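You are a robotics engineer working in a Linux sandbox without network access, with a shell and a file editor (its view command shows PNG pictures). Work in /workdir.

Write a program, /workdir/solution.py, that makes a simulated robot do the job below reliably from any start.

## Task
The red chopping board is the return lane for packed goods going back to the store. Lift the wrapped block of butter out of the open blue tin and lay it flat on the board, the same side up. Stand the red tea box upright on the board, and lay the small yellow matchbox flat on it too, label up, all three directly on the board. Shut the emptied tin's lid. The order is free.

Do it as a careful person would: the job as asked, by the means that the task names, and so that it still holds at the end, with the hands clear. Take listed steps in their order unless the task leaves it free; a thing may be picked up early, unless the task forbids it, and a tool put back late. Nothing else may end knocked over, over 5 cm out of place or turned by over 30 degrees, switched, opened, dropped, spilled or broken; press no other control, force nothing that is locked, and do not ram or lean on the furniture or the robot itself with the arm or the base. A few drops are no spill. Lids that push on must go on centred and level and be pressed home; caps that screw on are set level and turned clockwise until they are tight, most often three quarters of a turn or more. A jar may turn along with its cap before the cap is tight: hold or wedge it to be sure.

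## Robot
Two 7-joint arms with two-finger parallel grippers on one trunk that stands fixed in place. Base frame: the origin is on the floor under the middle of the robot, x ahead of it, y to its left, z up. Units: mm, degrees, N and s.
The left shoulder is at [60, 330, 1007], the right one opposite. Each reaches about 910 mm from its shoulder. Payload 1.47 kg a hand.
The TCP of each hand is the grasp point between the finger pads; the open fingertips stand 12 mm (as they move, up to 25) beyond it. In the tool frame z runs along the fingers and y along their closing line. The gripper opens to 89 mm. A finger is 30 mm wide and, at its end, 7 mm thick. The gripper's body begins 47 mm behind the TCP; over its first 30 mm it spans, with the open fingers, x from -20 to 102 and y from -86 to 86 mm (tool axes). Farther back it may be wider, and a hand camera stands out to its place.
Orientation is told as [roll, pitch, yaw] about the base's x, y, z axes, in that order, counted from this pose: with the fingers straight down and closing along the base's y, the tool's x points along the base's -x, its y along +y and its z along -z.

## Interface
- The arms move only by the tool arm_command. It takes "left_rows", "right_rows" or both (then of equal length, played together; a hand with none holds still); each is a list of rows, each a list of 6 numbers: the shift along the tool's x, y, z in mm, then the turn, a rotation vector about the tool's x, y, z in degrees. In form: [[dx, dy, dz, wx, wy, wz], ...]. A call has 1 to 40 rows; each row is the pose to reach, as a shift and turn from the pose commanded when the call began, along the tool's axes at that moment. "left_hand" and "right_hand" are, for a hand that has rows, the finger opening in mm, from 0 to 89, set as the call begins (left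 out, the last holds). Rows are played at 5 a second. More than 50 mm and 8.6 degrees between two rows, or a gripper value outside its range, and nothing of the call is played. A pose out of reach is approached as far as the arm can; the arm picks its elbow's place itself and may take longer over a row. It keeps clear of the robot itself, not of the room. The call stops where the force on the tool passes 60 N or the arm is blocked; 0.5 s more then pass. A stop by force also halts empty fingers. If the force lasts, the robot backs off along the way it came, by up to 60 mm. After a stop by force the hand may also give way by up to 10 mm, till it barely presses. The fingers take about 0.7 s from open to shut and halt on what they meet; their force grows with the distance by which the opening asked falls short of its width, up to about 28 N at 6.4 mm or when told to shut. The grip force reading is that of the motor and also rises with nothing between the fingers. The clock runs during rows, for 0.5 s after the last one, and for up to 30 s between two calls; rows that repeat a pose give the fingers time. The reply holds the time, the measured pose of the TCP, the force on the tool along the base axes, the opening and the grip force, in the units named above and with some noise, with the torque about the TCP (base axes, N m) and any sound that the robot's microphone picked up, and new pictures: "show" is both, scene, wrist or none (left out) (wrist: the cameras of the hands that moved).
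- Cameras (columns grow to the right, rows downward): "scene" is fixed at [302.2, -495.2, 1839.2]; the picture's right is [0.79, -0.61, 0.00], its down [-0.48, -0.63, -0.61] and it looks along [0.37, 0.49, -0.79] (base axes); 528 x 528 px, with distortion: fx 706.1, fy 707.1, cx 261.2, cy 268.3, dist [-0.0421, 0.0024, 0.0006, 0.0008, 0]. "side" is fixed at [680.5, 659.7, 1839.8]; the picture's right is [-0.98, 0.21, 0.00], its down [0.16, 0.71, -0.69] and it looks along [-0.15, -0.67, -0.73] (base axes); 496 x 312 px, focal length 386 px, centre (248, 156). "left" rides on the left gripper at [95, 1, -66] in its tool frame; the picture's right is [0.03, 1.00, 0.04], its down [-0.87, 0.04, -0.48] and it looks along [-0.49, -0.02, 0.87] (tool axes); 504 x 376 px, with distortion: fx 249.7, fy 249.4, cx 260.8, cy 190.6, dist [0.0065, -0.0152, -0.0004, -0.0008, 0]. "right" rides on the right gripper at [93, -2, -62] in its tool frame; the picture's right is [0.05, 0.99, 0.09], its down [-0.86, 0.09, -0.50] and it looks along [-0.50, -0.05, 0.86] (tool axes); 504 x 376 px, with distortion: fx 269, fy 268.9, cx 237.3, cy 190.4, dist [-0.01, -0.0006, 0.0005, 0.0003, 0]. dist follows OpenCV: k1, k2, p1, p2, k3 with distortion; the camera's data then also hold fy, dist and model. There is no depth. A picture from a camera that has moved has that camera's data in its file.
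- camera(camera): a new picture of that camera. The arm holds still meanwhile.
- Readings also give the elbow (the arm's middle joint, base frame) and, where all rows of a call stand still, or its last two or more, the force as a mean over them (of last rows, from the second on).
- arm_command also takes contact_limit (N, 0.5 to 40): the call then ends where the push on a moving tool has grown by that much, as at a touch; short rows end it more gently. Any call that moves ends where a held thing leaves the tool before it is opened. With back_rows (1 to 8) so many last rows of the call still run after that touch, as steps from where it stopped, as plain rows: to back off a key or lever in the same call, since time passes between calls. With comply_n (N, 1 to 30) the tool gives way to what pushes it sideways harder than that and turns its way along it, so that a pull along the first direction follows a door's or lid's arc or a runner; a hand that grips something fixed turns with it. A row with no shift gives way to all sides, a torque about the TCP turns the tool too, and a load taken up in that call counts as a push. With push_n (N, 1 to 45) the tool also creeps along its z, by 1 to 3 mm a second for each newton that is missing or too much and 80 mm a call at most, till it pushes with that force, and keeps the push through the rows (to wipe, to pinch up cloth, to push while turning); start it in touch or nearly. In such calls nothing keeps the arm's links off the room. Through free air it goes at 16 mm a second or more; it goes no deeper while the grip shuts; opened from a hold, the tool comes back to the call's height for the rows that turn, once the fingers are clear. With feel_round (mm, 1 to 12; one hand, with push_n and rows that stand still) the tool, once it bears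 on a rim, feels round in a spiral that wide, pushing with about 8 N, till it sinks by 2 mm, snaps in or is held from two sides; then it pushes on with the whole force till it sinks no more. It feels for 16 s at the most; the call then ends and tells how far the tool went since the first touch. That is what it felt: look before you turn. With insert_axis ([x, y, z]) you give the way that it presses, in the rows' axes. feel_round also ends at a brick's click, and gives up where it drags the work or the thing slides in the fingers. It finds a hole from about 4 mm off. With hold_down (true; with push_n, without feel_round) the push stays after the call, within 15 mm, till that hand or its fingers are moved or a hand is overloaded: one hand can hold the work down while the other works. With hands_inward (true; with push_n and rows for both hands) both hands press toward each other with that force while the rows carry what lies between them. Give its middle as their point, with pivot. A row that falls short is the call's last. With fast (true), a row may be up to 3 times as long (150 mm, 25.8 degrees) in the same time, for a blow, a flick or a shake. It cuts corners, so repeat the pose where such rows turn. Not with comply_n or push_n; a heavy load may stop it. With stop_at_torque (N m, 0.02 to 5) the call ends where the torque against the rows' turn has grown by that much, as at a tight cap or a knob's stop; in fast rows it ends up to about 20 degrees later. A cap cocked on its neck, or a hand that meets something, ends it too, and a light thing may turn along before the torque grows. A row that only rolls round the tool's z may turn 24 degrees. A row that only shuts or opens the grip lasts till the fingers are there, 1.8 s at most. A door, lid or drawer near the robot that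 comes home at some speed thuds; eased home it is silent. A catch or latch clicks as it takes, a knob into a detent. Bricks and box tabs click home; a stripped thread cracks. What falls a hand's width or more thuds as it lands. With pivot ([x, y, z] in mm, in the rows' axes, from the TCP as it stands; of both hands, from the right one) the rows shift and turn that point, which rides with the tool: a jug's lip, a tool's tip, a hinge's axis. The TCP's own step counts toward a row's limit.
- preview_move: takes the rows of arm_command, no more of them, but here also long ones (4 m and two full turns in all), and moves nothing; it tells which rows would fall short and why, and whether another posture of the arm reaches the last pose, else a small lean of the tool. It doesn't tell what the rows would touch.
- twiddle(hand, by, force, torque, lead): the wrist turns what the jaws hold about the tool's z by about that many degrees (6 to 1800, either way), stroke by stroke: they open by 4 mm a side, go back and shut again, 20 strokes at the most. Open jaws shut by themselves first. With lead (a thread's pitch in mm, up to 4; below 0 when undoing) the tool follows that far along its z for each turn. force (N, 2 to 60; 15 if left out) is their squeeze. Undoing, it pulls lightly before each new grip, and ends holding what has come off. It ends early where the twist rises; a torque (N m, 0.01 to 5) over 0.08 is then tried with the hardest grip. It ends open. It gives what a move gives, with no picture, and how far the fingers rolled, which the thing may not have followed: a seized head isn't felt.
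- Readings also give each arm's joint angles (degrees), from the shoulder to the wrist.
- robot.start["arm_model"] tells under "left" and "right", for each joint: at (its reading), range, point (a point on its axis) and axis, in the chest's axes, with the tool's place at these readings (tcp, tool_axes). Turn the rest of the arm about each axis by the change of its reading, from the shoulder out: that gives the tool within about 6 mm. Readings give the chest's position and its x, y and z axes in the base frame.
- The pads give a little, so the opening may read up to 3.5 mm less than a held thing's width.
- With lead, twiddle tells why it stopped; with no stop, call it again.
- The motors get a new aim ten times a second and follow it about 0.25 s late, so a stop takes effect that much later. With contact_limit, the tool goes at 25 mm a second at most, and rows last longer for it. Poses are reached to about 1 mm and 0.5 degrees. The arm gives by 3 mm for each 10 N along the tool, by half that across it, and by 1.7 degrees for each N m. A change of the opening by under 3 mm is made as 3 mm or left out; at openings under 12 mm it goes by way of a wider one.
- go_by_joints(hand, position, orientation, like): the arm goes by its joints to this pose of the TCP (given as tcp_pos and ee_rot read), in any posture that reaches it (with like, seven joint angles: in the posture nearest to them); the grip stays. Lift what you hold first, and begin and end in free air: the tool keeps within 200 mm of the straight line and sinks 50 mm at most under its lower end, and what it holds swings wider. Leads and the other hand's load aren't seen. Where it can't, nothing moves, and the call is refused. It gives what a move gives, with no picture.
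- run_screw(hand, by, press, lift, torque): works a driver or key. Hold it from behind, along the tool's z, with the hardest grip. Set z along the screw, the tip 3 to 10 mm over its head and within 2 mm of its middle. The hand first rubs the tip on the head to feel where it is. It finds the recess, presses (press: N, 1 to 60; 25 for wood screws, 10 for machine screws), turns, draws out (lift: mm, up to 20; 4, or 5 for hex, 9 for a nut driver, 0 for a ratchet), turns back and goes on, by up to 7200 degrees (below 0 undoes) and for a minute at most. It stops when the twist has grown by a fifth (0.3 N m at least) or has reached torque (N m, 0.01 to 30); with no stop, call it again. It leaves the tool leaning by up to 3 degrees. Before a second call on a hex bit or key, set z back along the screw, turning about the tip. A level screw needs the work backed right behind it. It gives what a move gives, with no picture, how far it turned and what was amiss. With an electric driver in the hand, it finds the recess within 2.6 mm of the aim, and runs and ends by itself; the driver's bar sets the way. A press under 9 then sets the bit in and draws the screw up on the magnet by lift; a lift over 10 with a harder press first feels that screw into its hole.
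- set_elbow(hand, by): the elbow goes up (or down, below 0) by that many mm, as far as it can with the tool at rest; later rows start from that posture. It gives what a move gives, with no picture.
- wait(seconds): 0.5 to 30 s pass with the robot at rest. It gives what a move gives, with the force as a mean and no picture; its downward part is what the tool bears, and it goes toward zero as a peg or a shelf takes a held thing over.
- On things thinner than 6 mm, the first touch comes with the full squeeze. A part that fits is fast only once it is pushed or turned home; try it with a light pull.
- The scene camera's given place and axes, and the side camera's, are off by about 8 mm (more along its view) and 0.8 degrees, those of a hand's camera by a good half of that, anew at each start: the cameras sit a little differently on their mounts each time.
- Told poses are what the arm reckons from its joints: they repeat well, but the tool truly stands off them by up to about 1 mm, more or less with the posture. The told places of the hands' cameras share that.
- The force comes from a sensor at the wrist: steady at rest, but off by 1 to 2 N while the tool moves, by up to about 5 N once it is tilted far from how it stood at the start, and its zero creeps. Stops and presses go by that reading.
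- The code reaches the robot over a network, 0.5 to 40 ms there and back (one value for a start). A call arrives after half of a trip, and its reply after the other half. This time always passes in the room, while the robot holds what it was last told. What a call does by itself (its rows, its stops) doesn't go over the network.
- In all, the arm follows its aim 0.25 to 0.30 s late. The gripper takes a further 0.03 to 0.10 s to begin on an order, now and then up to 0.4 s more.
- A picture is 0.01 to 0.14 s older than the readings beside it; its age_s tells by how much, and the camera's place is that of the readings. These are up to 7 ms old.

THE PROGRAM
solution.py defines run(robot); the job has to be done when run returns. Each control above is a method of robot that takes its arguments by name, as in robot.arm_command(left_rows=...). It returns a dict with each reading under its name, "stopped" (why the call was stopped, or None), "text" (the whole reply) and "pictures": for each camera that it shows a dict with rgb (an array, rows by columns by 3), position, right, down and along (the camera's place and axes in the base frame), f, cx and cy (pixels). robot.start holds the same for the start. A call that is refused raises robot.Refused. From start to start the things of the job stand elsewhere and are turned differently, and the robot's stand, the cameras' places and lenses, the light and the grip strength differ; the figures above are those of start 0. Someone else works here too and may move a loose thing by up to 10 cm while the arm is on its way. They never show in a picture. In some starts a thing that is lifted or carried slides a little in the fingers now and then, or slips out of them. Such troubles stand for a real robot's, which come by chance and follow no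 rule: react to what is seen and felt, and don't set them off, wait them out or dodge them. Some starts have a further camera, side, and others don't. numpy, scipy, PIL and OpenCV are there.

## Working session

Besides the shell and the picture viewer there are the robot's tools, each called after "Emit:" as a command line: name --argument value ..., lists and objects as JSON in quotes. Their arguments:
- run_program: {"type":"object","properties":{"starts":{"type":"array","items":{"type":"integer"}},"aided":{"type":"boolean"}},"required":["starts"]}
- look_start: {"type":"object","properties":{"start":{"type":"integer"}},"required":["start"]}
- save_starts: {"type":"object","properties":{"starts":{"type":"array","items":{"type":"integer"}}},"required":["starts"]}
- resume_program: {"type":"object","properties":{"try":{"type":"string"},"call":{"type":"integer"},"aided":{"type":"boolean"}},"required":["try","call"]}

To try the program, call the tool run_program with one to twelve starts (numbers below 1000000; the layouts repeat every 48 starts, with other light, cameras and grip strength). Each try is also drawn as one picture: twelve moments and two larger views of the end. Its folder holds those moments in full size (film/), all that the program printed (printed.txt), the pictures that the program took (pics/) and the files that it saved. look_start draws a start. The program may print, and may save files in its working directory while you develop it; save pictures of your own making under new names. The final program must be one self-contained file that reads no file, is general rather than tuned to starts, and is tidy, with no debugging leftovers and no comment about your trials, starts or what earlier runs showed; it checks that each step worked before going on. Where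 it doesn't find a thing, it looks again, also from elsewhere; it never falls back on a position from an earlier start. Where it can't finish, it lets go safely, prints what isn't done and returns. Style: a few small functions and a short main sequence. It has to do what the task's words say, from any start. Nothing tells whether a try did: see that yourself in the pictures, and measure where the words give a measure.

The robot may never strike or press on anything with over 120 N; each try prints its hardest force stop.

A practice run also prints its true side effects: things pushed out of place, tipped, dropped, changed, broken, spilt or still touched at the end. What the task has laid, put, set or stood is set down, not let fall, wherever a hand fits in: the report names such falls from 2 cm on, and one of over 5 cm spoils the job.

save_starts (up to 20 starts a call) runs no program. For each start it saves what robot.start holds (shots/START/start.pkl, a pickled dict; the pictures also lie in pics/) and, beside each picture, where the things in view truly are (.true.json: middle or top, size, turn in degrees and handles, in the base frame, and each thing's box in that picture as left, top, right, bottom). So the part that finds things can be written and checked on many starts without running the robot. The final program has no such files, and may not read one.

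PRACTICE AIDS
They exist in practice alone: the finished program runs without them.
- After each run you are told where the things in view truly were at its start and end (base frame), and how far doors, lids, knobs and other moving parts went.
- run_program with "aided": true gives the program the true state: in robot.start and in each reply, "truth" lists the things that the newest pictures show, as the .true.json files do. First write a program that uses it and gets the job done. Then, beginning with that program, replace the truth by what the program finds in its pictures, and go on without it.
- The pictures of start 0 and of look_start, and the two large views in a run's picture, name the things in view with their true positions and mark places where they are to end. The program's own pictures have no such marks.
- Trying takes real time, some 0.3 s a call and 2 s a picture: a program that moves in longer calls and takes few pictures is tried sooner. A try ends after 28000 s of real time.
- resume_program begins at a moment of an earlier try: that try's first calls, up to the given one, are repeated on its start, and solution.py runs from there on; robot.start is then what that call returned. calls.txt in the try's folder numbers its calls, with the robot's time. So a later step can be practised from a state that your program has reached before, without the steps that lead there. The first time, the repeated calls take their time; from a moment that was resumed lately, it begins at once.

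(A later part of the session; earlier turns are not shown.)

```bash
cd /workdir; sed -n 1,620p dev/clean.py
```

```text
"""Lays the butter, the tea box and the matchbox on the chopping board and shuts the tin.

Things are boxes of known size, found by fitting their outlines to pictures. A pose of a hand is
[x, y, z, roll, pitch, heading]: the heading points to the side that carries the camera, and with a
positive pitch the fingers point that way too. Units are mm, degrees and N.
"""
from contextlib import suppress
from dataclasses import dataclass, replace
from functools import lru_cache, partial
from itertools import islice, product

import cv2
import numpy as np
from scipy.spatial.transform import Rotation

SIZES = {"board": (240, 360, 12), "tin": (130, 150, 100), "lid": (134, 152, 4),
         "tea box": (140, 70, 120), "matchbox": (55, 38, 16), "butter": (100, 55, 36), "cup": (86, 86, 95)}
GOODS = {"tea box": 120, "matchbox": -5, "butter": -95}  # their places along the board, away from the tin
GRIPS = {  # how far under a thing's width the fingers are told to close, and the force that is then enough
    "tea box": [(3, 1), (4, 1), (5, 0.9), (6, 0.9)], "matchbox": [(3, 8), (5, 8)],
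    "butter": [(6, 7.5), (8, 5.5), (9, 4.5), (10, 3.5)]}
LIFTS = {"tea box": 62, "matchbox": 38, "butter": 48}  # they clear the board even if they slide down in the fingers
WALL, FLOOR = 3, 4  # thickness of the tin's walls and of its bottom
SHELF = 420  # free height under the shelf
OPEN = 89
UP = np.array([0, 0, 1.0])
CORNERS = np.array(list(product((-0.5, 0.5), repeat=3)))
EDGES = np.array([(i, i + bit) for bit in (4, 2, 1) for i in range(8) if not i & bit])
rng = np.random.default_rng(0)


class Trouble(Exception):
    """A step did not go as planned."""


# ---------------------------------------------------------------- geometry

def wrap(angle, period=360):
    return (angle + period / 2) % period - period / 2


def direction(angle):
    angle = np.radians(angle)
    return np.stack([np.cos(angle), np.sin(angle), 0 * angle], -1)


def bearing(vector):
    return np.degrees(np.arctan2(vector[..., 1], vector[..., 0]))


def rotation(roll, pitch, yaw):
    angles = np.stack(np.broadcast_arrays(roll, pitch, yaw), -1).astype(float)
    turn = Rotation.from_euler("xyz", angles.reshape(-1, 3), degrees=True)
    return turn.as_matrix().reshape(angles.shape + (3,))


def tool_axes(pose):
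    return rotation(-pose[..., 3], -pose[..., 4], pose[..., 5]) * [1, -1, -1]


def make_pose(position, roll, pitch, heading):
    return np.stack(np.broadcast_arrays(*np.moveaxis(position, -1, 0), roll, pitch, heading), -1)


def shifted(pose, shift):
    return pose + np.concatenate([shift, 0 * shift], -1)


def backed(pose, distance):
    """The pose drawn back along the fingers."""
    return shifted(pose, -distance * tool_axes(pose)[..., 2])


def from_above(poses, height):
    """Ways that come straight down to the poses."""
    return np.stack([shifted(poses, UP * height), poses], -2)


def grid(*values):
    return np.array(list(product(*values)), float).T


def trace(points, spacing):
    """Points along a polyline, at most that far apart."""
    points = np.array(points, float)
    return np.concatenate([np.linspace(a, b, int(np.linalg.norm(b - a) / spacing) + 2)
                           for a, b in zip(points, points[1:])])


@dataclass
class Box:
    """A box, or an array of boxes. Pitch raises its -x end. The tin is hollow and the cup is round."""
    centre: np.ndarray
    yaw: float
    size: tuple
    pitch: float = 0
    name: str = ""

    @property
    def axes(self):
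        return rotation(0, self.pitch, self.yaw)

    @property
    def top(self):
        return self.centre[..., 2] + self.size[2] / 2

    def point(self, x, y, z=0):
        local = np.stack(np.broadcast_arrays(x, y, z), -1)
        return self.centre + (self.axes @ local[..., None])[..., 0]

    def local(self, points):
        return (points - self.centre) @ self.axes

    def pick(self, index):
        return replace(self, centre=self.centre[index], yaw=self.yaw[index])

    def grown(self, *amounts):
        return replace(self, size=np.add(self.size, amounts))

    def corners(self):
        return self.centre[..., None, :] + (CORNERS * self.size) @ self.axes.swapaxes(-1, -2)

    def offset(self, other):
        """The greatest distance between corresponding corners."""
        return np.linalg.norm(self.corners() - other.corners(), axis=-1).max()

    def edge_points(self, count=7):
        ends = self.corners()[..., EDGES, :]
        points = np.linspace(ends[..., 0, :], ends[..., 1, :], count, axis=-2)
        return points.reshape(points.shape[:-3] + (-1, 3))

    def distance(self, points):
        x, y, z = np.moveaxis(np.abs(self.local(points)) - np.divide(self.size, 2), -1, 0)
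        side = np.maximum(x, y)
        if self.name == "cup":
            side = np.hypot(x + self.size[0] / 2, y + self.size[1] / 2) - self.size[0] / 2
        if self.name == "tin":
            side = np.maximum(side, 0.7 * (x + y) + 4)  # the corners are rounded
            side = np.abs(side + WALL / 2) - WALL / 2
        return np.maximum(side, z)


def lid_point(tin, angle, radius, above):
    """A point at that radius from the hinge and that far above the outside of the lid."""
    hinge = Box(tin.point(tin.size[0] / 2, 0, tin.size[2] / 2 + 2), tin.yaw, (0, 0, 0), angle)
    return hinge.point(-radius, 0, above + 2)


def lid_box(tin, angle):
    return Box(lid_point(tin, angle, tin.size[0] / 2, -2), tin.yaw, SIZES["lid"], angle)


def linkage(opening):
    """Angle of the finger links, and how far the fingertips stand beyond the TCP."""
    swing = np.arcsin((opening / 2 - 9) / 55)
    return swing, 55 * np.cos(swing) - 30


@lru_cache(None)
def hand_shape(opening):
    """Points on the edges of the fingers, palm, camera and wrist, in tool axes."""
    swing, tip = linkage(opening)
    y = opening / 2
    knuckle = (7, 35 + 54 * np.sin(swing + 0.41), 54 * np.cos(swing + 0.41) - 91)
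    both_sides = [
        trace([(15, 13, -76), (15.5, y, tip - 45), (15.5, y, tip), (0, y, tip), (0, y + 7, tip),
               (15.5, y + 7, tip), (15.5, y + 7, tip - 8), (15.5, y + 13.3, tip - 8), (0, y + 13.3, tip - 8)], 5),
        trace([(15.5, y + 13.3, tip - 8), (15.5, y + 13.3, tip - 40), (13, y + 33, tip - 58), knuckle,
               (7, 45, -97)], 5),
        trace([(20, 0, -47), (20, 50, -47), (0, 50, -47)], 6),
        trace([(20, 50, -47), (28, 50, -100)], 6),
        trace([(45, 0, -150), (45, 0, -290), (32, 32, -290), (32, 32, -150), (0, 45, -150),
               (0, 45, -290)], 50)]
    one_side = [trace([(35, 14, -100), (66, 16, -72), (90, 16, -59), (108, 16, -85), (35, 14, -125)], 9),
                trace([(-33, 15, -78), (-57, 15, -78), (-57, 15, -115)], 15)]
    half = np.concatenate(both_sides + [part * [-1, 1, 1] for part in both_sides] + one_side)
    return np.unique(np.concatenate([half, half * [1, -1, 1]]), axis=0)


def clearance(poses, shape, obstacles):
    """For each pose, the least distance from a shape in tool axes to the obstacles."""
    points = poses[..., None, :3] + shape @ tool_axes(poses).swapaxes(-1, -2)
    return np.min([box.distance(points).min(-1) for box in obstacles], axis=0)


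def is_clear(ways, shape, obstacles, margin):
    """For each way (an array of poses), whether the shape keeps that margin at all its poses."""
    clear = np.ones(len(ways), bool)
    for points in (shape[::11], shape):
        left = np.flatnonzero(clear)
        for first in range(0, len(left), 50):
            batch = left[first:first + 50]
            clear[batch] = clearance(ways[batch], points, obstacles).min(1) > margin
    return clear


def tips_at(point, roll, pitch, heading, opening):
    """The pose that puts the point midway between the fingertips there."""
    return backed(make_pose(point, roll, pitch, heading), linkage(opening)[1])


def carried(poses, box, goals):
    """The poses that stand to the goals as the given ones stand to the box."""
    position = goals.point(*np.moveaxis(box.local(poses[..., :3]), -1, 0))
    return make_pose(position, poses[..., 3], poses[..., 4], poses[..., 5] + goals.yaw - box.yaw)


def room(boxes, obstacles):
    points = boxes.edge_points()
    return np.min([box.distance(points).min(-1) for box in obstacles], axis=0)


def inset(boxes, frame):
    """How far the boxes lie within the sides of the frame."""
    return (np.divide(frame.size, 2) - abs(frame.local(boxes.corners())))[..., :2].min((-1, -2))



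# ---------------------------------------------------------------- seeing
# A colour is (lightness, red against green, green against blue), all three as logarithms.

COLOURS = {"board": ((3.9, 0.45, -0.3), (6, 1.3, 0.3)), "tea box": ((4.3, 0.45, -0.25), (6, 1.4, 0.6)),
           "tin": ((0, -0.8, -0.6), (6, -0.05, -0.05)), "matchbox": ((4.1, -0.15, 0.45), (6, 0.4, 1.6)),
           "butter": ((4.1, -0.2, 0.12), (6, 0.5, 0.65)), "finger": ((0, -0.2, -0.15), (4.9, 0.2, 0.2))}
OUTLINES = {"tea box": (132, 65, 120), "butter": (98, 54, 36), "matchbox": (55, 38, 1)}  # what shows of them
SURE = {"board": 0.45, "tin": 0.5, "tea box": 0.55, "matchbox": 0.75, "butter": 0.65}  # least scores
BLURS = (10, 5, 2.5, 1)


class View:
    """A picture without its distortion. Given the arm, it corrects the camera's place and hides the fingers."""

    def __init__(self, picture, arm=None):
        self.focus, self.position, self.exact = picture["f"], np.array(picture["position"], float), bool(arm)
        lens = np.array([[self.focus, 0, picture["cx"]], [0, picture.get("fy", self.focus), picture["cy"]], UP])
        self.matrix = lens @ [picture["right"], picture["down"], picture["along"]]
        rgb = cv2.undistort(np.float32(picture["rgb"]) + 8, lens, np.array(picture.get("dist", [0.0] * 5)))
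        hidden = np.uint8(rgb.min(-1) < 7)
        if arm:
            pose, shape = arm.pose, hand_shape(arm.opening)
            self.position += tool_axes(pose) @ arm.camera_shift
            for side in (1, -1):
                finger = shape[(side * shape[:, 1] > 0) & (shape[:, 2] > -70) & (abs(shape[:, 0]) < 16)]
                pixels = self.project(pose[:3] + finger @ tool_axes(pose).T)
                cv2.fillConvexPoly(hidden, cv2.convexHull(np.int32(np.c_[pixels.real, pixels.imag])), 1)
        self.layers = {}
        for blur in BLURS:
            red, green, blue = cv2.split(np.log(cv2.GaussianBlur(rgb, (0, 0), blur).clip(8)))
            self.layers[blur] = cv2.merge([np.maximum(red, blue), red - green, green - blue])
            self.layers[blur][cv2.dilate(hidden, np.ones((7, 7))) > 0] = np.nan

    def project(self, points):
        """Pixels as complex numbers."""
        u, v, depth = np.moveaxis((points - self.position) @ self.matrix.T, -1, 0)
        return (u + 1j * v) / np.maximum(depth, 1)

    def colour(self, pixels, blur):
        pixels = pixels.astype(np.complex64)
        return cv2.remap(self.layers[blur], pixels.real, pixels.imag, cv2.INTER_LINEAR, borderValue=[np.nan] * 3)

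    def spots(self, name, height):
        """The points at that height that show the thing's colour."""
        v, u = np.nonzero(likeness(self.layers[2.5], name) > 0.7)
        rays = np.c_[u, v, np.ones(len(u))] @ np.linalg.inv(self.matrix).T
        return self.position + rays * (height - self.position[2]) / np.minimum(rays[:, 2:], -1e-6)

    def support(self, boxes, name, blur, edges=True, unseen=0.7):
        """From 0 to 1, how well the outlines of the boxes follow borders with the thing's colour inside."""
        eye = ((self.position - boxes.centre)[:, None] @ boxes.axes) * CORNERS[EDGES].sum(1)
        outline = edges & ((eye > np.divide(boxes.size, 2)).sum(-1) == 1)
        pixels = self.project(boxes.edge_points(5 + int(14 / blur))).reshape(*outline.shape, -1)[outline]
        owner, pieces = np.nonzero(outline)[0], np.diff(pixels) + 1e-6
        middles, normals = pixels[:, 1:] - pieces / 2, 1j * pieces / abs(pieces)
        normals *= (blur + 1) * np.sign(((middles - self.project(boxes.centre)[owner, None]) / normals).real)
        inside = self.colour(middles - normals, blur)
        change = (inside - self.colour(middles + normals, blur)) / [0.3, 0.2, 0.2]
        if name not in ("tin", "finger"):
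            change[..., 0] = change[..., 0].clip(0)  # the other things are lighter than what they lie on
        contrast = (change ** 2).sum(-1)
        weight = np.minimum(abs(pieces), 30) * np.where(np.isnan(contrast), unseen, 1)
        alike = np.nan_to_num(likeness(inside, name) / 0.75, nan=1)
        if name == "butter":  # its pale wrapper may glare white
            alike[(inside[..., 0] > 5.5) & (abs(inside[..., 1:]).sum(-1) < 0.1)] = 1
        total, border, colour = (np.bincount(owner, np.nansum(weight * value, 1), len(eye))
                                 for value in (1, contrast / (contrast + 1), alike))
        return border / (total + 1e-6) * np.minimum(colour / (total + 1e-6), 1) ** 2


def likeness(colours, name):
    low, high = np.float32(COLOURS[name])
    light, red, green = np.moveaxis(np.maximum(low - colours, colours - high), -1, 0)
    return np.clip(1 - np.maximum(light / 0.5, np.maximum(red, green) / 0.2), 0, 1)


def climb(score, seeds, step, blurs):
    """Improves the seeds by ever smaller random steps in ever sharper pictures. Returns the best and its score."""
    for blur in blurs:
        for shrink in (1, 0.7, 0.5, 0.3):
            noise = rng.normal(size=(len(seeds), 500 // len(seeds), len(step)))
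            noise[:, 0] = 0
            trials = seeds[:, None] + noise * step * blur * shrink
            scores = score(trials.reshape(-1, len(step)), blur).reshape(len(seeds), -1)
            seeds = trials[np.arange(len(seeds)), scores.argmax(1)]
        seeds = seeds[np.argsort(-scores.max(1))[:int(2 * blur)]]
    return seeds[0], scores.max()


def camera_shift(shots):
    """How far a hand camera sits from its told place, from views of the open fingers and the hand's poses."""
    def finger(pose, middle):
        return Box(pose[:3] + middle @ tool_axes(pose).T, pose[5], (30, 7, 40), -pose[4])

    def score(shifts, blur):
        return sum(view.support(finger(pose, [0, y, -8] - shifts), "finger", blur)
                   for view, pose in shots for y in (-48, 48))

    return climb(score, rng.normal(0, 4, (30, 3)), np.full(3, 0.5), BLURS[1:])[0]


def resting(world, name, places):
    """Boxes at the places (x, y, yaw), on the counter or on what lies there."""
    centre = np.insert(places[..., :2], 2, world.counter + SIZES[name][2] / 2, -1)
    if name in GOODS:
        for under, height in ((world.things["board"], SIZES["board"][2]), (world.things["tin"], FLOOR)):
            centre[..., 2] += height * (2 * abs(under.local(centre)) < under.size)[..., :2].all(-1)
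    return Box(centre, places[..., 2], SIZES[name], name=name)


def match(world, view, name, places, blur):
    """Scores for places (x, y, yaw, angle of the lid) of a thing, a little higher where it was seen last."""
    boxes = resting(world, name, places)
    if name == "tin":
        angle = places[:, 3].clip(0, world.lid_limit)
        lid = view.support(lid_box(boxes, angle), name, blur, CORNERS[EDGES[:, 0], 0] < 0, 0.01)
        low = angle < 20  # such a lid hides the rim and forms the top of the outline
        body = Box(lid_point(boxes, angle * low, 65, 5 * low - 54), boxes.yaw, boxes.size, angle * low)
        score = 0.6 * view.support(body, name, blur) + np.where(low, 0.25, 0.4) * lid
        score -= (abs(wrap(boxes.yaw - bearing(places))) / 50 - 0.9).clip(0)  # it opens toward the robot
    else:
        size = OUTLINES.get(name, boxes.size)
        score = view.support(Box(boxes.point(0, 0, (boxes.size[2] - size[2]) / 2), boxes.yaw, size), name, blur)
    if name in world.things:
        known = world.things[name]
        change = np.c_[(boxes.centre - known.centre)[:, :2], wrap(boxes.yaw - known.yaw, 180)] / [25, 25, 15]
        score += 0.3 / (1 + (change ** 2).sum(1))
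    return score


def likely_spots(world, view, name):
    """Points with the thing's colour that lie in the work area and do not belong to a larger thing."""
    spots = view.spots(name, world.counter + SIZES[name][2])
    spots = spots[(spots[:, 0] > 0) & (np.hypot(spots[:, 0], abs(spots[:, 1]) - 330) < 950)]
    if "board" in world.things:
        spots = spots[(abs(world.things["board"].local(spots) + [130, 0, 0]) < [300, 550, 200]).all(1)]
    if name in ("matchbox", "butter"):
        for other in world.things.keys() & {"tin", "tea box", "cup"}:
            spots = spots[world.things[other].distance(np.linspace(spots, view.position, 50)[:20]).min(0) > 5]
    if name == "butter" and not world.butter_lifted:
        spots = spots[abs(world.things["tin"].local(spots)).max(1) < 80]
    return spots


def fit(world, view, name):
    """The place where the thing fits best into a view, and its score."""
    spots, size, score = likely_spots(world, view, name), SIZES[name], partial(match, world, view, name)
    if len(spots) == 0:
        return np.zeros(4), 0
    pixel = np.median(np.linalg.norm(spots - view.position, axis=1)) / view.focus
    blurs = [blur for blur in BLURS if blur <= max(size[1] / pixel / 10, 2.5)]
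    seeds = np.c_[rng.choice(spots, 5000)[:, :2], rng.uniform((-90, -30), (90, 105), (5000, 2))]
    seeds[:, 2] += bearing(seeds)
    if name in world.things:
        seeds[:300, :3] = rng.normal([*world.things[name].centre[:2], world.things[name].yaw], [6, 6, 3], (300, 3))
    seeds = seeds[np.argsort(-score(seeds, blurs[0]))[:800]]
    distinct = np.unique(np.round(seeds / [size[1] / 3, size[1] / 3, 30, 90]), axis=0, return_index=True)[1]
    return climb(score, seeds[np.sort(distinct)[:30]], pixel * np.array([0.8, 0.8, 100 / max(size), 1.5]), blurs)


def consensus(world, views, name):
    """The place on which the views agree most, taken from an exact view if there is one, and its score."""
    places, scores = map(np.array, zip(*(fit(world, view, name) for view in views)))
    votes = (scores - 0.3).clip(0) * [1 if view.exact else 0.4 for view in views]
    change = places[:, None] - places
    agree = (np.linalg.norm(change[..., :2], axis=2) < 55) & (abs(wrap(change[..., 2], 180)) < 45)
    best = np.argmax(votes + agree @ votes)
    return places[best], scores[best]


def find_cup(world, views):
    """The cup that stands among the things, found by its bright rim, or None."""
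    points = world.things["board"].point(*np.mgrid[-400:100:2, -550:550:2], SIZES["cup"][2] - 6)
    ring, votes = cv2.circle(np.zeros((41, 41), np.float32), (20, 20), 17, 1), 0
    for view in views:
        colour = view.colour(view.project(points), 1)
        pale = np.nan_to_num(colour[..., 0] - abs(colour[..., 1:]).sum(-1), nan=6)
        ridges = cv2.morphologyEx(pale, cv2.MORPH_TOPHAT, np.ones((9, 9))).clip(0, 0.8)
        rings = (cv2.filter2D(ridges, -1, ring / ring.sum()) - cv2.blur(ridges, (17, 17)) - 0.2).clip(0)
        votes += rings if view.exact else 0.5 * cv2.dilate(rings, np.ones((25, 25)))
    rim = points.reshape(-1, 3)[votes.argmax()]
    return resting(world, "cup", np.r_[rim[:2], 0]) if votes.max() > 0.15 else None


# ---------------------------------------------------------------- arms

def steps(way, speed=35):
    """One pose for each row along the waypoints. Going down is slow, to keep any knock soft."""
    poses = []
    for a, b in zip(way, way[1:]):
        count = max(np.linalg.norm((b - a)[:3]) / speed, (a[2] - b[2]) / 9, abs(b - a)[3:].sum() / 7)
        poses.extend(np.linspace(a, b, int(count) + 2)[1:])
    return np.array(poses)


class Arm:
    def __init__(self, world, name):
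        self.world, self.robot, self.name = world, world.robot, name
        self.side = 1 if name == "left" else -1
        self.shoulder = np.array([60, 330 * self.side, 1007])
        self.opening = OPEN
        self.load = None  # points on the held thing, in tool axes
        self.finger_views, self.camera_shift = [], np.zeros(3)

    def read(self, key):
        return np.array(self.world.readings[f"{self.name}_{key}"])

    @property
    def pose(self):
        """The measured pose, its heading counted the way the last joint is wound."""
        pose = np.r_[self.read("tcp_pos"), self.read("ee_rot") + [0, 0, 180]]
        wound = bearing(self.wrist(pose)) + self.side * self.read("joint angles")[6]
        pose[5] = wound + wrap(pose[5] - wound)
        return pose

    def wrist(self, poses):
        return backed(poses, 247)[..., :3] - self.shoulder

    def unwound(self, ways):
        """The same ways with headings that begin within the range of the last joint."""
        first = ways[..., :1, :]
        twist = first[..., 5] - bearing(self.wrist(first))
        return ways + (wrap(twist) - twist)[..., None] * np.eye(6)[5]

    def slack(self, poses):
        """How far (mm or degrees) the poses lie within the arm's limits."""
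        wrist = self.wrist(poses)
        along = (wrist * tool_axes(poses)[..., 2]).sum(-1)
        across = np.sqrt((wrist ** 2).sum(-1) - along ** 2) - 76
        return np.min([642 - np.hypot(along, across), np.hypot(wrist[..., 0], wrist[..., 1]) - 150,
                       wrist[..., 0] - 30, 178 - abs(poses[..., 5] - bearing(wrist))], axis=0)

    def clear_ways(self, ways, opening, obstacles, margin, cost=0):
        """Yields cost, index and poses of the ways that are in reach and clear, the cheapest first."""
        ways = self.unwound(ways)
        slack = self.slack(ways).min(1)
        cost = cost - np.minimum(slack, 30)
        order = np.flatnonzero(slack > 0)[np.argsort(cost[slack > 0])]
        for batch in np.array_split(order, len(order) // 100 + 1):
            for index in batch[is_clear(ways[batch], hand_shape(opening), obstacles, margin)]:
                if is_clear(steps(ways[index], 10)[None], hand_shape(opening), obstacles, margin):
                    yield cost[index], index, ways[index]

    def best_way(self, *arguments):
        for found in self.clear_ways(*arguments):
            return found
        raise Trouble(f"the {self.name} hand has no room or reach")

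    def command(self, poses, **options):
        here = self.pose
        axes = tool_axes(here)
        turns = Rotation.from_matrix(axes.T @ tool_axes(poses)).as_rotvec(degrees=True)
        options[f"{self.name}_rows"] = np.c_[(poses[:, :3] - here[:3]) @ axes, turns].tolist()
        self.world.readings = self.robot.arm_command(**options)
        self.world.clicked |= "click" in str(self.world.readings.get("heard"))
        return self.world.readings["stopped"]

    def move(self, *way, speed=35):
        """Goes through the waypoints, and raises Trouble if the hand does not get there."""
        poses = steps([self.pose, *way], speed)
        for first in range(0, len(poses), 24):
            part = poses[first:first + 24]
            stopped = self.command(part)
            miss = self.pose - part[-1]
            if stopped or np.linalg.norm(miss[:3]) > 10 or abs(wrap(miss[3:])).max() > 5:
                raise Trouble(stopped or f"the {self.name} hand did not reach its pose")

    def feel(self, goal, limit=3):
        """Goes straight to the goal but stops at a touch. Returns the distance that was left."""
        for _ in range(6):
            here = self.pose
            poses = steps([here, goal], 5)
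            stopped = self.command(poses[:40], contact_limit=limit)
            if np.linalg.norm((self.pose - here)[:3]) < 1.5 if stopped else len(poses) <= 40:
                break
        return np.linalg.norm((self.pose - goal)[:3])

    def grip(self, opening):
        if opening != self.opening:
            self.opening = opening
            self.command(np.array([self.pose] * 5), **{f"{self.name}_hand": opening})

    def grip_force(self):
        """The force of the grip once it has settled."""
        forces = [self.read("gripper_force")]
        while len(forces) < 3 or np.ptp(forces[-3:]) > 2 and len(forces) < 9:
            self.world.readings = self.robot.wait(seconds=0.7)
            forces.append(self.read("gripper_force"))
        return np.mean(forces[-3:])

    def holds(self):
        return self.load is not None and self.grip_force() > 0.4

    def raise_elbow(self):
        """Keeps the forearm off the counter."""
        lack = self.shoulder[2] + 250 - self.read("elbow")[2]
        if lack > 75:
            with suppress(self.robot.Refused):
                self.world.readings = self.robot.set_elbow(hand=self.name, by=float(lack))

    def rise(self, height):
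        self.move(shifted(self.pose, UP * height), speed=15)

    def retreat(self, length):
        """Goes straight up or back along the fingers, whichever leaves more room."""
        ways = np.linspace(self.pose, [shifted(self.pose, UP * length), backed(self.pose, length)], 8, axis=1)
        space = clearance(ways, hand_shape(self.opening), self.world.obstacles()).clip(max=10)
        self.move(ways[space.sum(1).argmax(), -1], speed=15)

    def travel(self, goal, obstacles, opening=None):
        """Goes to the goal by the shortest of many ways that is in reach and clear of the obstacles."""
        start, goal = ends = np.r_[[self.pose], self.unwound(goal[None])]
        shape = hand_shape(self.opening)
        shape = shape if self.load is None else np.r_[shape, self.load]
        obstacles = obstacles + [arm.body() for arm in self.world.arms if arm is not self]
        margins = np.minimum((20, 8), clearance(ends, shape, obstacles).min() - 1)
        slack = min(0, self.slack(ends).min() - 1)
        detour = rng.uniform(0, 0.5, (600, 2, 1)) * (ends[::-1] - ends)
        detour[..., :3] += rng.uniform([-220, -180, 0], [60, 180, 260], (600, 2, 3))
        detour[::2, :, 2] = 0
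        vias = ends + np.linspace(0, 1, 600)[:, None, None] * detour
        floor = self.world.counter + 190 * (self.load is None and np.linalg.norm((goal - start)[:2]) > 120)
        vias[::3, :, 2] = np.maximum(vias[::3, :, 2], floor)
        ways = np.array([[start, *pair, goal] for pair in vias])
        lengths = np.linalg.norm(np.diff(ways[..., :3], axis=1) * [1, 1, 4], axis=2).sum(1)
        for margin, way in product(margins, ways[np.lexsort((lengths, vias[..., 2].min(1) < floor))]):
            poses = steps(way, 15)
            if self.slack(poses).min() > slack and is_clear(poses[None], shape, obstacles, margin):
                self.move(*way[1:], speed=35 if self.load is None else 20)
                self.raise_elbow()
                return self.grip(self.opening if opening is None else opening)
        raise Trouble(f"no clear way for the {self.name} hand")

    def park(self):
        goal = np.array([430, 350 * self.side, 1240, 0, 45, -15 * self.side])
        if np.linalg.norm(self.pose - goal) > 10:
            self.travel(goal, self.world.obstacles(), OPEN)

    def take_over(self):
        """Sends the other hand out of the way."""
        for arm in self.world.arms:
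            if arm is not self:
                arm.park()

    def body(self):
        """A box round the hand, for the other arm to keep clear of."""
        pose = self.pose
        return Box(pose[:3] + tool_axes(pose) @ [25, 0, -135], pose[5], (170, 180, 330), -pose[4])

    def look(self):
        picture = self.world.picture(self.name)
        if self.opening == OPEN and len(self.finger_views) < 5:
            self.finger_views.append((View(picture), self.pose))
            self.camera_shift = camera_shift(self.finger_views)
        return View(picture, self)

    def spot(self, name, strictness=0):
        """Finds a thing with the hand's camera. Returns how far it is from where it was expected."""
        return self.world.locate(name, [self.look()], strictness)


def best_arm(world, ways, obstacles, margin, cost):
    """The arm that has the cheapest clear way with open fingers, and that way. The other arm makes room."""
    options = [(price, arm, way) for arm in world.arms
               for price, _, way in islice(arm.clear_ways(ways, OPEN, obstacles, margin, cost), 1)]
    if not options:
        raise Trouble("no hand has room or reach")
    _, arm, way = min(options, key=lambda option: option[0] + np.linalg.norm(option[1].wrist(option[2][0])) / 20)
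    arm.take_over()
    return arm, way


# ---------------------------------------------------------------- what is known of the room

class World:
    def __init__(self, robot):
        self.robot, self.readings = robot, robot.start
        self.arms = [Arm(self, "left"), Arm(self, "right")]
        self.counter = 900  # the usual height of a kitchen counter, until it has been touched
        self.things = {"counter": Box((self.counter - 500) * UP, 0, (4000, 4000, 1000))}
        self.tin_home = None  # where the tin stood before it was touched
        self.lid_limit = 105  # how far the lid may be open
        self.clicked = False  # whether the lid's catch has been heard
        self.butter_lifted = False
        self.set_down = set()  # the goods that a hand has set down where they are
        self.lost = dict.fromkeys(GOODS, 0)  # how often they were taken but not set down
        self.doubted = None  # a thing that did not show between the fingers
        self.views = []

    def obstacles(self, *without):
        return [box for name, box in self.things.items() if name not in without]

    def picture(self, camera):
        return self.robot.camera(camera=camera)["pictures"][camera]

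    def locate(self, name, views, strictness=0):
        """Finds a thing in the views. Returns how far it is from where it was expected."""
        place, score = consensus(self, views, name)
        if score < SURE[name] + strictness:
            raise Trouble(f"the {name} is not to be seen")
        box = resting(self, name, place)
        expected = self.things.get(name, box)
```

```bash
cd /workdir; sed -n 620,1000p dev/clean.py
```

```text
        expected = self.things.get(name, box)
        self.things[name] = replace(box, yaw=expected.yaw + wrap(box.yaw - expected.yaw, 180))
        if name == "tin":
            self.things["lid"] = lid_box(box, place[3].clip(0, self.lid_limit))
        return self.things[name].offset(expected)

    def look_over(self, place, pitch):
        """Adds a view of a place (x, y, yaw) and its surroundings, from a little elsewhere each time."""
        back, turn = rng.uniform((0, -35), (380, 35), (150, 2)).T
        heading = turn + (self.things["board"].yaw if "board" in self.things else place[2])
        position = np.r_[place[:2], self.counter + 370] - back[:, None] * direction(heading)
        ways = from_above(make_pose(position, 0, pitch + back / 10, heading), 1)
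        arm, way = best_arm(self, ways, self.obstacles(), 40, abs(back - 330) / 5 + abs(turn) / 3)
        arm.travel(way[0], self.obstacles(), OPEN)
        self.views.append(arm.look())

    def search(self, name):
        """Looks where the views so far suggest a thing, and then elsewhere until it is found."""
        place, _ = consensus(self, self.views, name)
        for angle in rng.permutation(range(-60, 61, 20)):
            with suppress(Trouble):
                self.look_over(place, 27 if name == "tin" else 15)  # the open lid stands high
                return self.locate(name, self.views)
            place = np.r_[600 * direction(angle)[:2], angle]
        raise Trouble(f"the {name} is nowhere to be seen")

    def survey(self):
        self.views = [View(self.picture(camera)) for camera in self.robot.start["pictures"]]
        for name in ("tin", "board", "tea box", "matchbox"):
            self.search(name)
        self.locate_all()

    def locate_all(self):
        for name in ("tin", "board", "tea box", "matchbox"):
            self.locate(name, self.views)
        tin, board = self.things["tin"], self.things["board"]
        if cup := find_cup(self, self.views):
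            self.things["cup"] = cup
        try:
            self.locate("butter", self.views)
        except Trouble:  # the walls of the tin may hide it; it is looked for there before it is taken
            if self.things["lid"].pitch < 45:
                raise
            self.things["butter"] = resting(self, "butter", np.r_[tin.centre[:2], tin.yaw])
        foot = np.r_[(self.tin_home or tin).centre[:2], self.counter]  # the shelf begins about over the tin
        yaw = board.yaw + np.clip(wrap(bearing(board.point(-50, 0) - foot) - 90 - board.yaw, 180), -12, 12)
        self.things.setdefault("shelf", Box(foot + 300 * direction(yaw) + (SHELF + 300) * UP, yaw, (600, 2000, 600)))
        self.things["counter"].centre[2] = self.counter - 500


# ---------------------------------------------------------------- carrying

def span(box, heading):
    """The width of a box between the fingers of a hand with that heading."""
    return box.size[int(abs(wrap(heading - box.yaw, 180)) < 45)]


def loose(box, heading):
    """An opening that passes round the box."""
    return min(span(box, heading) + 22, OPEN)


def lane(world, name):
    """Where along the board a thing belongs."""
    return -GOODS[name] * np.sign(world.things["board"].local(world.things["tin"].centre)[1])


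def free_spots(world, name, halt_cost):
    """Places for a thing and their costs: on the board, or before it as a halt on the way there."""
    board, size = world.things["board"], SIZES[name]
    x, y, turn = grid(range(-190, 51, 15), range(-240, 241, 15), range(0, 360, 15))
    spots = Box(board.point(x, y, (size[2] - board.size[2]) / 2), board.yaw + turn, size)
    margin = inset(spots, board)
    on_board = margin > 18
    beside = (x < -80) & (room(spots, [board]) > 15)
    spots.centre[on_board, 2] += board.size[2]
    space = room(spots, world.obstacles(name, "counter", "board"))
    astray = abs(y - lane(world, name))
    remote = 2 * (x - 20).clip(0) + 0.3 * (abs(y) - 150).clip(0)
    cost = remote + np.where(on_board, astray + 0.2 * abs(x + 40) + (30 - margin).clip(0), halt_cost + 0.1 * astray)
    usable = (on_board | beside) & (space > 25)
    return spots.pick(usable), (cost - 0.5 * np.minimum(space, 90))[usable]


def set_down_way(world, arm, name, hold, spots, costs):
    """Cost, place and way for setting down the thing, when it is held at that pose."""
    poses = carried(hold, world.things[name], spots)
    aslant = abs(np.sin(np.radians(poses[:, 5] - bearing(spots.centre - arm.shoulder))))
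    descent = world.counter + LIFTS[name] + SIZES[name][2] - spots.top
    ways = np.stack([shifted(poses, UP * descent[:, None]), poses, backed(poses, 75)], 1)
    opening, obstacles = loose(world.things[name], hold[5]), world.obstacles(name, "counter", "board")
    cost, index, way = arm.best_way(ways, opening, obstacles, 11, costs + 15 * aslant)
    return cost, spots.pick(index), way


def grasps(world, name, along, margin):
    """Yields cost, arm and way for taking a thing, that share of its length off its middle."""
    box, obstacles = world.things[name], world.obstacles(name, "counter", "board")
    pitch = np.array([0, 15, 30, 45])
    half, (cos, sin, _) = box.size[2] / 2, direction(pitch).T
    height = np.maximum(half - 42 * cos + 15.5 * sin, (3 if name == "matchbox" else 14) + 15.5 * sin - half)
    for arm, heading in product(world.arms, box.yaw + np.arange(0, 360, 90 if name == "matchbox" else 180)):
        tips = box.point(0, 0, height) + (10 * sin[:, None] + along * span(box, heading + 90)) * direction(heading)
        holds = tips_at(tips, 0, pitch, heading, span(box, heading))
        ways = np.stack([backed(holds, 72 + half / 2), holds, shifted(holds, UP * LIFTS[name])], 1)
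        space = clearance(holds, hand_shape(OPEN), obstacles).clip(max=12)
        costs = abs(pitch - 20) / 2 + 3 * span(box, heading) - 8 * space
        for cost, _, way in arm.clear_ways(ways, loose(box, heading), obstacles, margin, costs):
            yield cost, arm, way


def choose_grasp(world, name, halt_cost):
    """The arm and the way to take a thing that lead to the best place for it."""
    spots, options = free_spots(world, name, halt_cost), []
    for margin, along in product((6, 2), (0, -0.2, 0.2, -0.35, 0.35)):
        for cost, arm, way in grasps(world, name, along, margin):
            with suppress(Trouble):
                options.append((cost + set_down_way(world, arm, name, way[1], *spots)[0], arm, way))
        if options:
            return min(options, key=lambda option: option[0])[1:]
    raise Trouble(f"no hand has room or reach to carry the {name}")


def close_on(world, arm, name):
    """Closes the fingers on a thing, which lines it up with them. If it is soft or was lost, they close tighter."""
    box, pose = world.things[name], arm.pose
    width = span(box, pose[5])
    for squeeze, enough in GRIPS[name]:
        arm.grip(width + squeeze)
        arm.grip(width - squeeze)
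        if arm.grip_force() > enough * (1 + world.lost[name] / 3):
            break
    axes = tool_axes(pose)
    centre = box.centre - axes[:, 1] * ((box.centre - pose[:3]) @ axes[:, 1])
    world.things[name] = Box(centre, box.yaw + wrap(pose[5] - box.yaw, 90), box.size)
    world.set_down.discard(name)
    world.lost[name] += 1
    arm.load = (world.things[name].grown(0, 0, 24).edge_points() - pose[:3]) @ axes  # it may sag in the fingers
    if arm.read("grip_width") > width + 8 or not arm.holds():
        raise Trouble(f"the fingers did not close on the {name}")


def lift(world, arm, name, height):
    """Lifts the thing that lies between the fingers. Returns the pose of the hold."""
    hold = arm.pose
    close_on(world, arm, name)
    arm.rise(height)
    if not arm.holds():
        raise Trouble(f"the {name} did not come along")
    return hold


def check_between_fingers(world, arm, name):
    """Looks once more from close by. Little shows from there, so the same place is not doubted twice."""
    box, doubted = world.things[name], world.doubted
    world.doubted = box
    if not (doubted and doubted.offset(box) < 15) and arm.spot(name) > 15:
        raise Trouble(f"the {name} has been moved")
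    world.doubted = None


def pick_up(world, name, halt_cost):
    """Takes a thing from the counter or the board. Returns the arm and the pose of its hold."""
    for _ in range(4):
        arm, way = choose_grasp(world, name, halt_cost)
        box = world.things[name]
        arm.take_over()
        arm.travel(way[0], world.obstacles(), OPEN)
        if arm.spot(name, strictness=0.2) < 25:
            way = carried(way, box, world.things[name])
            arm.move(way[0])
            arm.grip(loose(world.things[name], way[0, 5]))
            if arm.feel(way[1]) > 4:
                raise Trouble(f"the fingers did not get round the {name}")
            check_between_fingers(world, arm, name)
            return arm, lift(world, arm, name, LIFTS[name])
    raise Trouble(f"the {name} does not stay in its place")


def put_down(world, arm, name, hold, halt_cost):
    """Sets the held thing down until it touches, lets go and looks where it stands."""
    _, spot, way = set_down_way(world, arm, name, hold, *free_spots(world, name, halt_cost))
    arm.travel(way[0], world.obstacles(name))
    if arm.feel(shifted(way[1], -20 * UP)) < 2:
        raise Trouble(f"the {name} did not touch down")
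    arm.load = None
    arm.grip(loose(spot, way[1, 5]))
    world.things[name] = spot
    world.set_down.add(name)
    world.lost[name] -= 1
    arm.move(backed(arm.pose, 75), speed=15)
    arm.grip(OPEN)
    arm.spot(name)


def on_board(world, name):
    return name in world.set_down and inset(world.things[name], world.things["board"]) > 5


def bring_to_board(world, name):
    for halt_cost in (500 if name == "butter" else 70, 500, 500):  # soft butter is handled as little as possible
        if not on_board(world, name):
            in_tin = name == "butter" and butter_in_tin(world)
            arm, hold = lift_butter(world) if in_tin else pick_up(world, name, halt_cost)
            put_down(world, arm, name, hold, halt_cost)
    if not on_board(world, name):
        raise Trouble(f"the {name} did not get onto the board")


# ---------------------------------------------------------------- the tin

def tin_arm(world):
    arm = min(world.arms, key=lambda arm: np.linalg.norm(world.things["tin"].centre - arm.shoulder))
    arm.take_over()
    return arm


def inspect_tin(world, arm):
    """Looks straight down at the tin, and updates it, its lid and what lies in it."""
    for _ in range(3):
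        tin = world.things["tin"]
        back, turn = grid(range(0, 100, 10), range(-45, 46, 15))
        position = tin.centre + 140 * UP - (55 + back[:, None]) * direction(tin.yaw + turn)
        ways = from_above(make_pose(position, 0, 34 + back / 4, tin.yaw + turn), 1)
        way = arm.best_way(ways, OPEN, world.obstacles(), 15, back + 3 * abs(turn))[2]
        arm.travel(way[1], world.obstacles(), OPEN)
        views, full = [arm.look()], butter_in_tin(world)
        if world.locate("tin", views) < 25:
            if full:
                world.locate("butter", views)
            return world.things["tin"]
    raise Trouble("the tin does not stay in its place")


def note_tin_at(world, goal):
    """Notes that the tin has been moved, with its lid and what lies in it."""
    tin = world.things["tin"]
    for name in ["lid", "tin"] + ["butter"] * butter_in_tin(world):
        box = world.things[name]
        world.things[name] = replace(box, centre=goal.point(*tin.local(box.centre)), yaw=box.yaw + goal.yaw - tin.yaw)


def work_place(world, arm):
    """The tin's own place, or one before it, that is clear of the shelf and in reach of an upright hand."""
    home, turn = world.tin_home, np.array([0, -15, 15, -30, 30])
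    length = max(np.linalg.norm((home.centre - arm.shoulder)[:2]) - 605,
                 75 - world.things["shelf"].distance(home.centre + 600 * UP))
    places = replace(home, centre=home.centre - length * direction(home.yaw + turn), yaw=home.yaw + 0 * turn)
    space = room(places, world.obstacles("counter", "tin", "lid", "butter"))
    return home if length < 20 else places.pick(np.argmin(abs(turn) / 3 - 5 * np.minimum(space, 15)))


def drag_tin(world, arm, goal):
    """Pinches a side wall and slides the tin to the goal."""
    tin = world.things["tin"]
    if room(goal, world.obstacles("counter", "tin", "lid", "butter")) < 0:
        raise Trouble("there is no room before the tin")
    side, x, pitch = grid((-1, 1), (-25, -10, 5), (25, 35, 45))
    pinch = make_pose(tin.point(x, side * (tin.size[1] - WALL) / 2, tin.size[2] / 2 - 3), 0, pitch, tin.yaw)
    there = clearance(carried(pinch, tin, goal), hand_shape(30), world.obstacles("tin", "lid", "butter"))
    cost = abs(x + 10) / 5 - np.minimum(there, 15)
    way = arm.best_way(from_above(pinch, 55), 30, world.obstacles(), 4, cost)[2]
    arm.travel(way[0], world.obstacles(), 30)
    if arm.feel(way[1]) > 4:
        raise Trouble("the hand did not get over the tin's wall")
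    arm.grip(0)
    arm.move(carried(arm.pose, tin, goal), speed=8)
    note_tin_at(world, goal)
    arm.grip(30)
    arm.rise(55)


def leaning(tin, side, points, leans, opening):
    """Poses of a hand that leans over the tin with its fingertips round the points, but beside the lid's tab."""
    return tips_at(points + 35 * side * direction(tin.yaw + 90), leans * side, 0, tin.yaw + 90 * side, opening)


def sweep_lid(world, arm, angles, radii, heights):
    """Leads the outer fingertip along the lid's arc."""
    tin, ways = world.things["tin"], []
    for side in (1, -1):
        poses = leaning(tin, side, lid_point(tin, *np.array([angles, radii, heights])), 35, 60)
        poses = shifted(poses, -30 * side * tool_axes(poses)[..., 1])
        ways.append([backed(poses[0], 50), *poses])
    turns = abs(wrap(np.array(ways)[:, 0, 5] - arm.pose[5]))
    way = arm.best_way(np.array(ways), 60, world.obstacles("tin", "lid", "butter"), 10, turns / 5)[2]
    arm.travel(way[0], world.obstacles(), 60)
    if arm.feel(way[1]) > 5:
        raise Trouble("the hand met the edge of the lid")
    arm.move(*way[2:], speed=8)
    world.things["lid"] = lid_box(tin, angles[-1])


def open_lid(world, arm):
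    sweep_lid(world, arm, (min(world.things["lid"].pitch, 88), 103), (105, 105), (-25, -10))
    arm.move(backed(arm.pose, 50))


def fold_way(tin, angle, side, lean, halt, goal):
    """The hand takes the lid's edge between its fingers, tilts it to the halt, lines up with it and leads it on."""
    keys = np.array([(angle, lean), (halt, lean + angle - halt), (halt, 90 - halt), (55, 35)])
    angles, leans = (np.interp(np.arange(10) / 3, range(4), values) for values in keys.T)
    cos, sin, _ = direction(angles + leans - 90).T
    poses = leaning(tin, side, lid_point(tin, angles, 132 - 16 / cos - 16 * cos, 16 * sin - 2), leans, 40)
    return [backed(poses[0], 60), *poses, carried(poses[-1], tin, goal)]


def fold_lid(world, arm):
    """Shuts the lid half way and slides the tin home by it. A mere push might slide the empty tin away."""
    tin, angle = world.things["tin"], world.things["lid"].pitch
    home = world.tin_home or tin
    almost_home = replace(home, centre=home.point(-10, 0))  # once shut, it can be pushed on but not pulled back
    options = list(product((1, -1), (20, 25, 30), np.minimum((65, 70, 75, 80), angle), (almost_home, tin)))
    costs = np.array([abs(lean - 25) + abs(halt - 70) + 99 * (goal is tin) for _, lean, halt, goal in options])
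    ways = np.array([fold_way(tin, angle, *option) for option in options])
    _, index, way = arm.best_way(ways, 75, world.obstacles("tin", "lid", "butter"), 15, costs)
    _, lean, _, goal = options[index]
    arm.travel(way[0], world.obstacles(), 75)
    if arm.feel(way[1]) > 5:
        raise Trouble("the hand met the edge of the lid")
    cos, sin, _ = direction(abs(angle + lean - 90))
    arm.grip(round((32 * sin + 7) / cos) + 6)
    for pose in way[2:8]:
        arm.command(steps([arm.pose, pose], 5))
    arm.grip(0)
    if not 1 < arm.read("grip_width") < 14:
        raise Trouble("the fingers did not close on the lid")
    arm.move(*way[8:], speed=8)
    world.things["lid"] = lid_box(tin, 55)
    note_tin_at(world, goal)
    arm.grip(60)


def lower_lid(world, arm):
    if world.things["lid"].pitch > 65:
        fold_lid(world, arm)
    angles = np.linspace(world.things["lid"].pitch, 0, 6)
    sweep_lid(world, arm, angles, 118 - angles / 12, 10 + angles / 5)
    arm.rise(60)


def press_lid(world, arm):
    """Presses the front of the lid with shut fingers, harder each time, until its catch clicks."""
    tin, pitch = world.things["tin"], np.arange(10, 50, 5)
    ways = from_above(tips_at(lid_point(tin, world.things["lid"].pitch, 108, 20), 0, pitch, tin.yaw, 0), 30)
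    way = arm.best_way(ways, 0, world.obstacles("tin", "lid"), 20, pitch)[2]
    arm.travel(way[0], world.obstacles(), 0)
    goal = shifted(way[1], (tin.top - 30 - way[1, 2]) * UP)
    for force in (8, 16, 28, 40):
        if not world.clicked:
            arm.command(steps([arm.pose, way[1], goal], 5), contact_limit=force)
    arm.move(way[0], speed=15)


def shut_lid(world):
    arm = tin_arm(world)
    for _ in range(6):
        tin, angle = inspect_tin(world, arm), world.things["lid"].pitch
        world.clicked &= angle < 20
        if world.clicked:
            world.lid_limit = 0
            return
        if angle < 20:
            press_lid(world, arm)
        elif angle > 65 and tin.offset(place := work_place(world, arm)) > 25:
            drag_tin(world, arm, place)
        else:
            lower_lid(world, arm)
    raise Trouble("the lid's catch has not clicked")


def push_tin_back(world):
    """Pushes the tin back to where it stood, with both fingers on its front."""
    arm = tin_arm(world)
    for _ in range(3):
        tin, home = inspect_tin(world, arm), world.tin_home
        if home is None or home.local(tin.centre)[0] > -25:
            return
        pitch = np.array([35, 25, 15])
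        touch = tips_at(tin.point(-tin.size[0] / 2 - 13, 0, -10), 0, pitch, tin.yaw, OPEN)
        before = shifted(touch, -15 * direction(tin.yaw))
```

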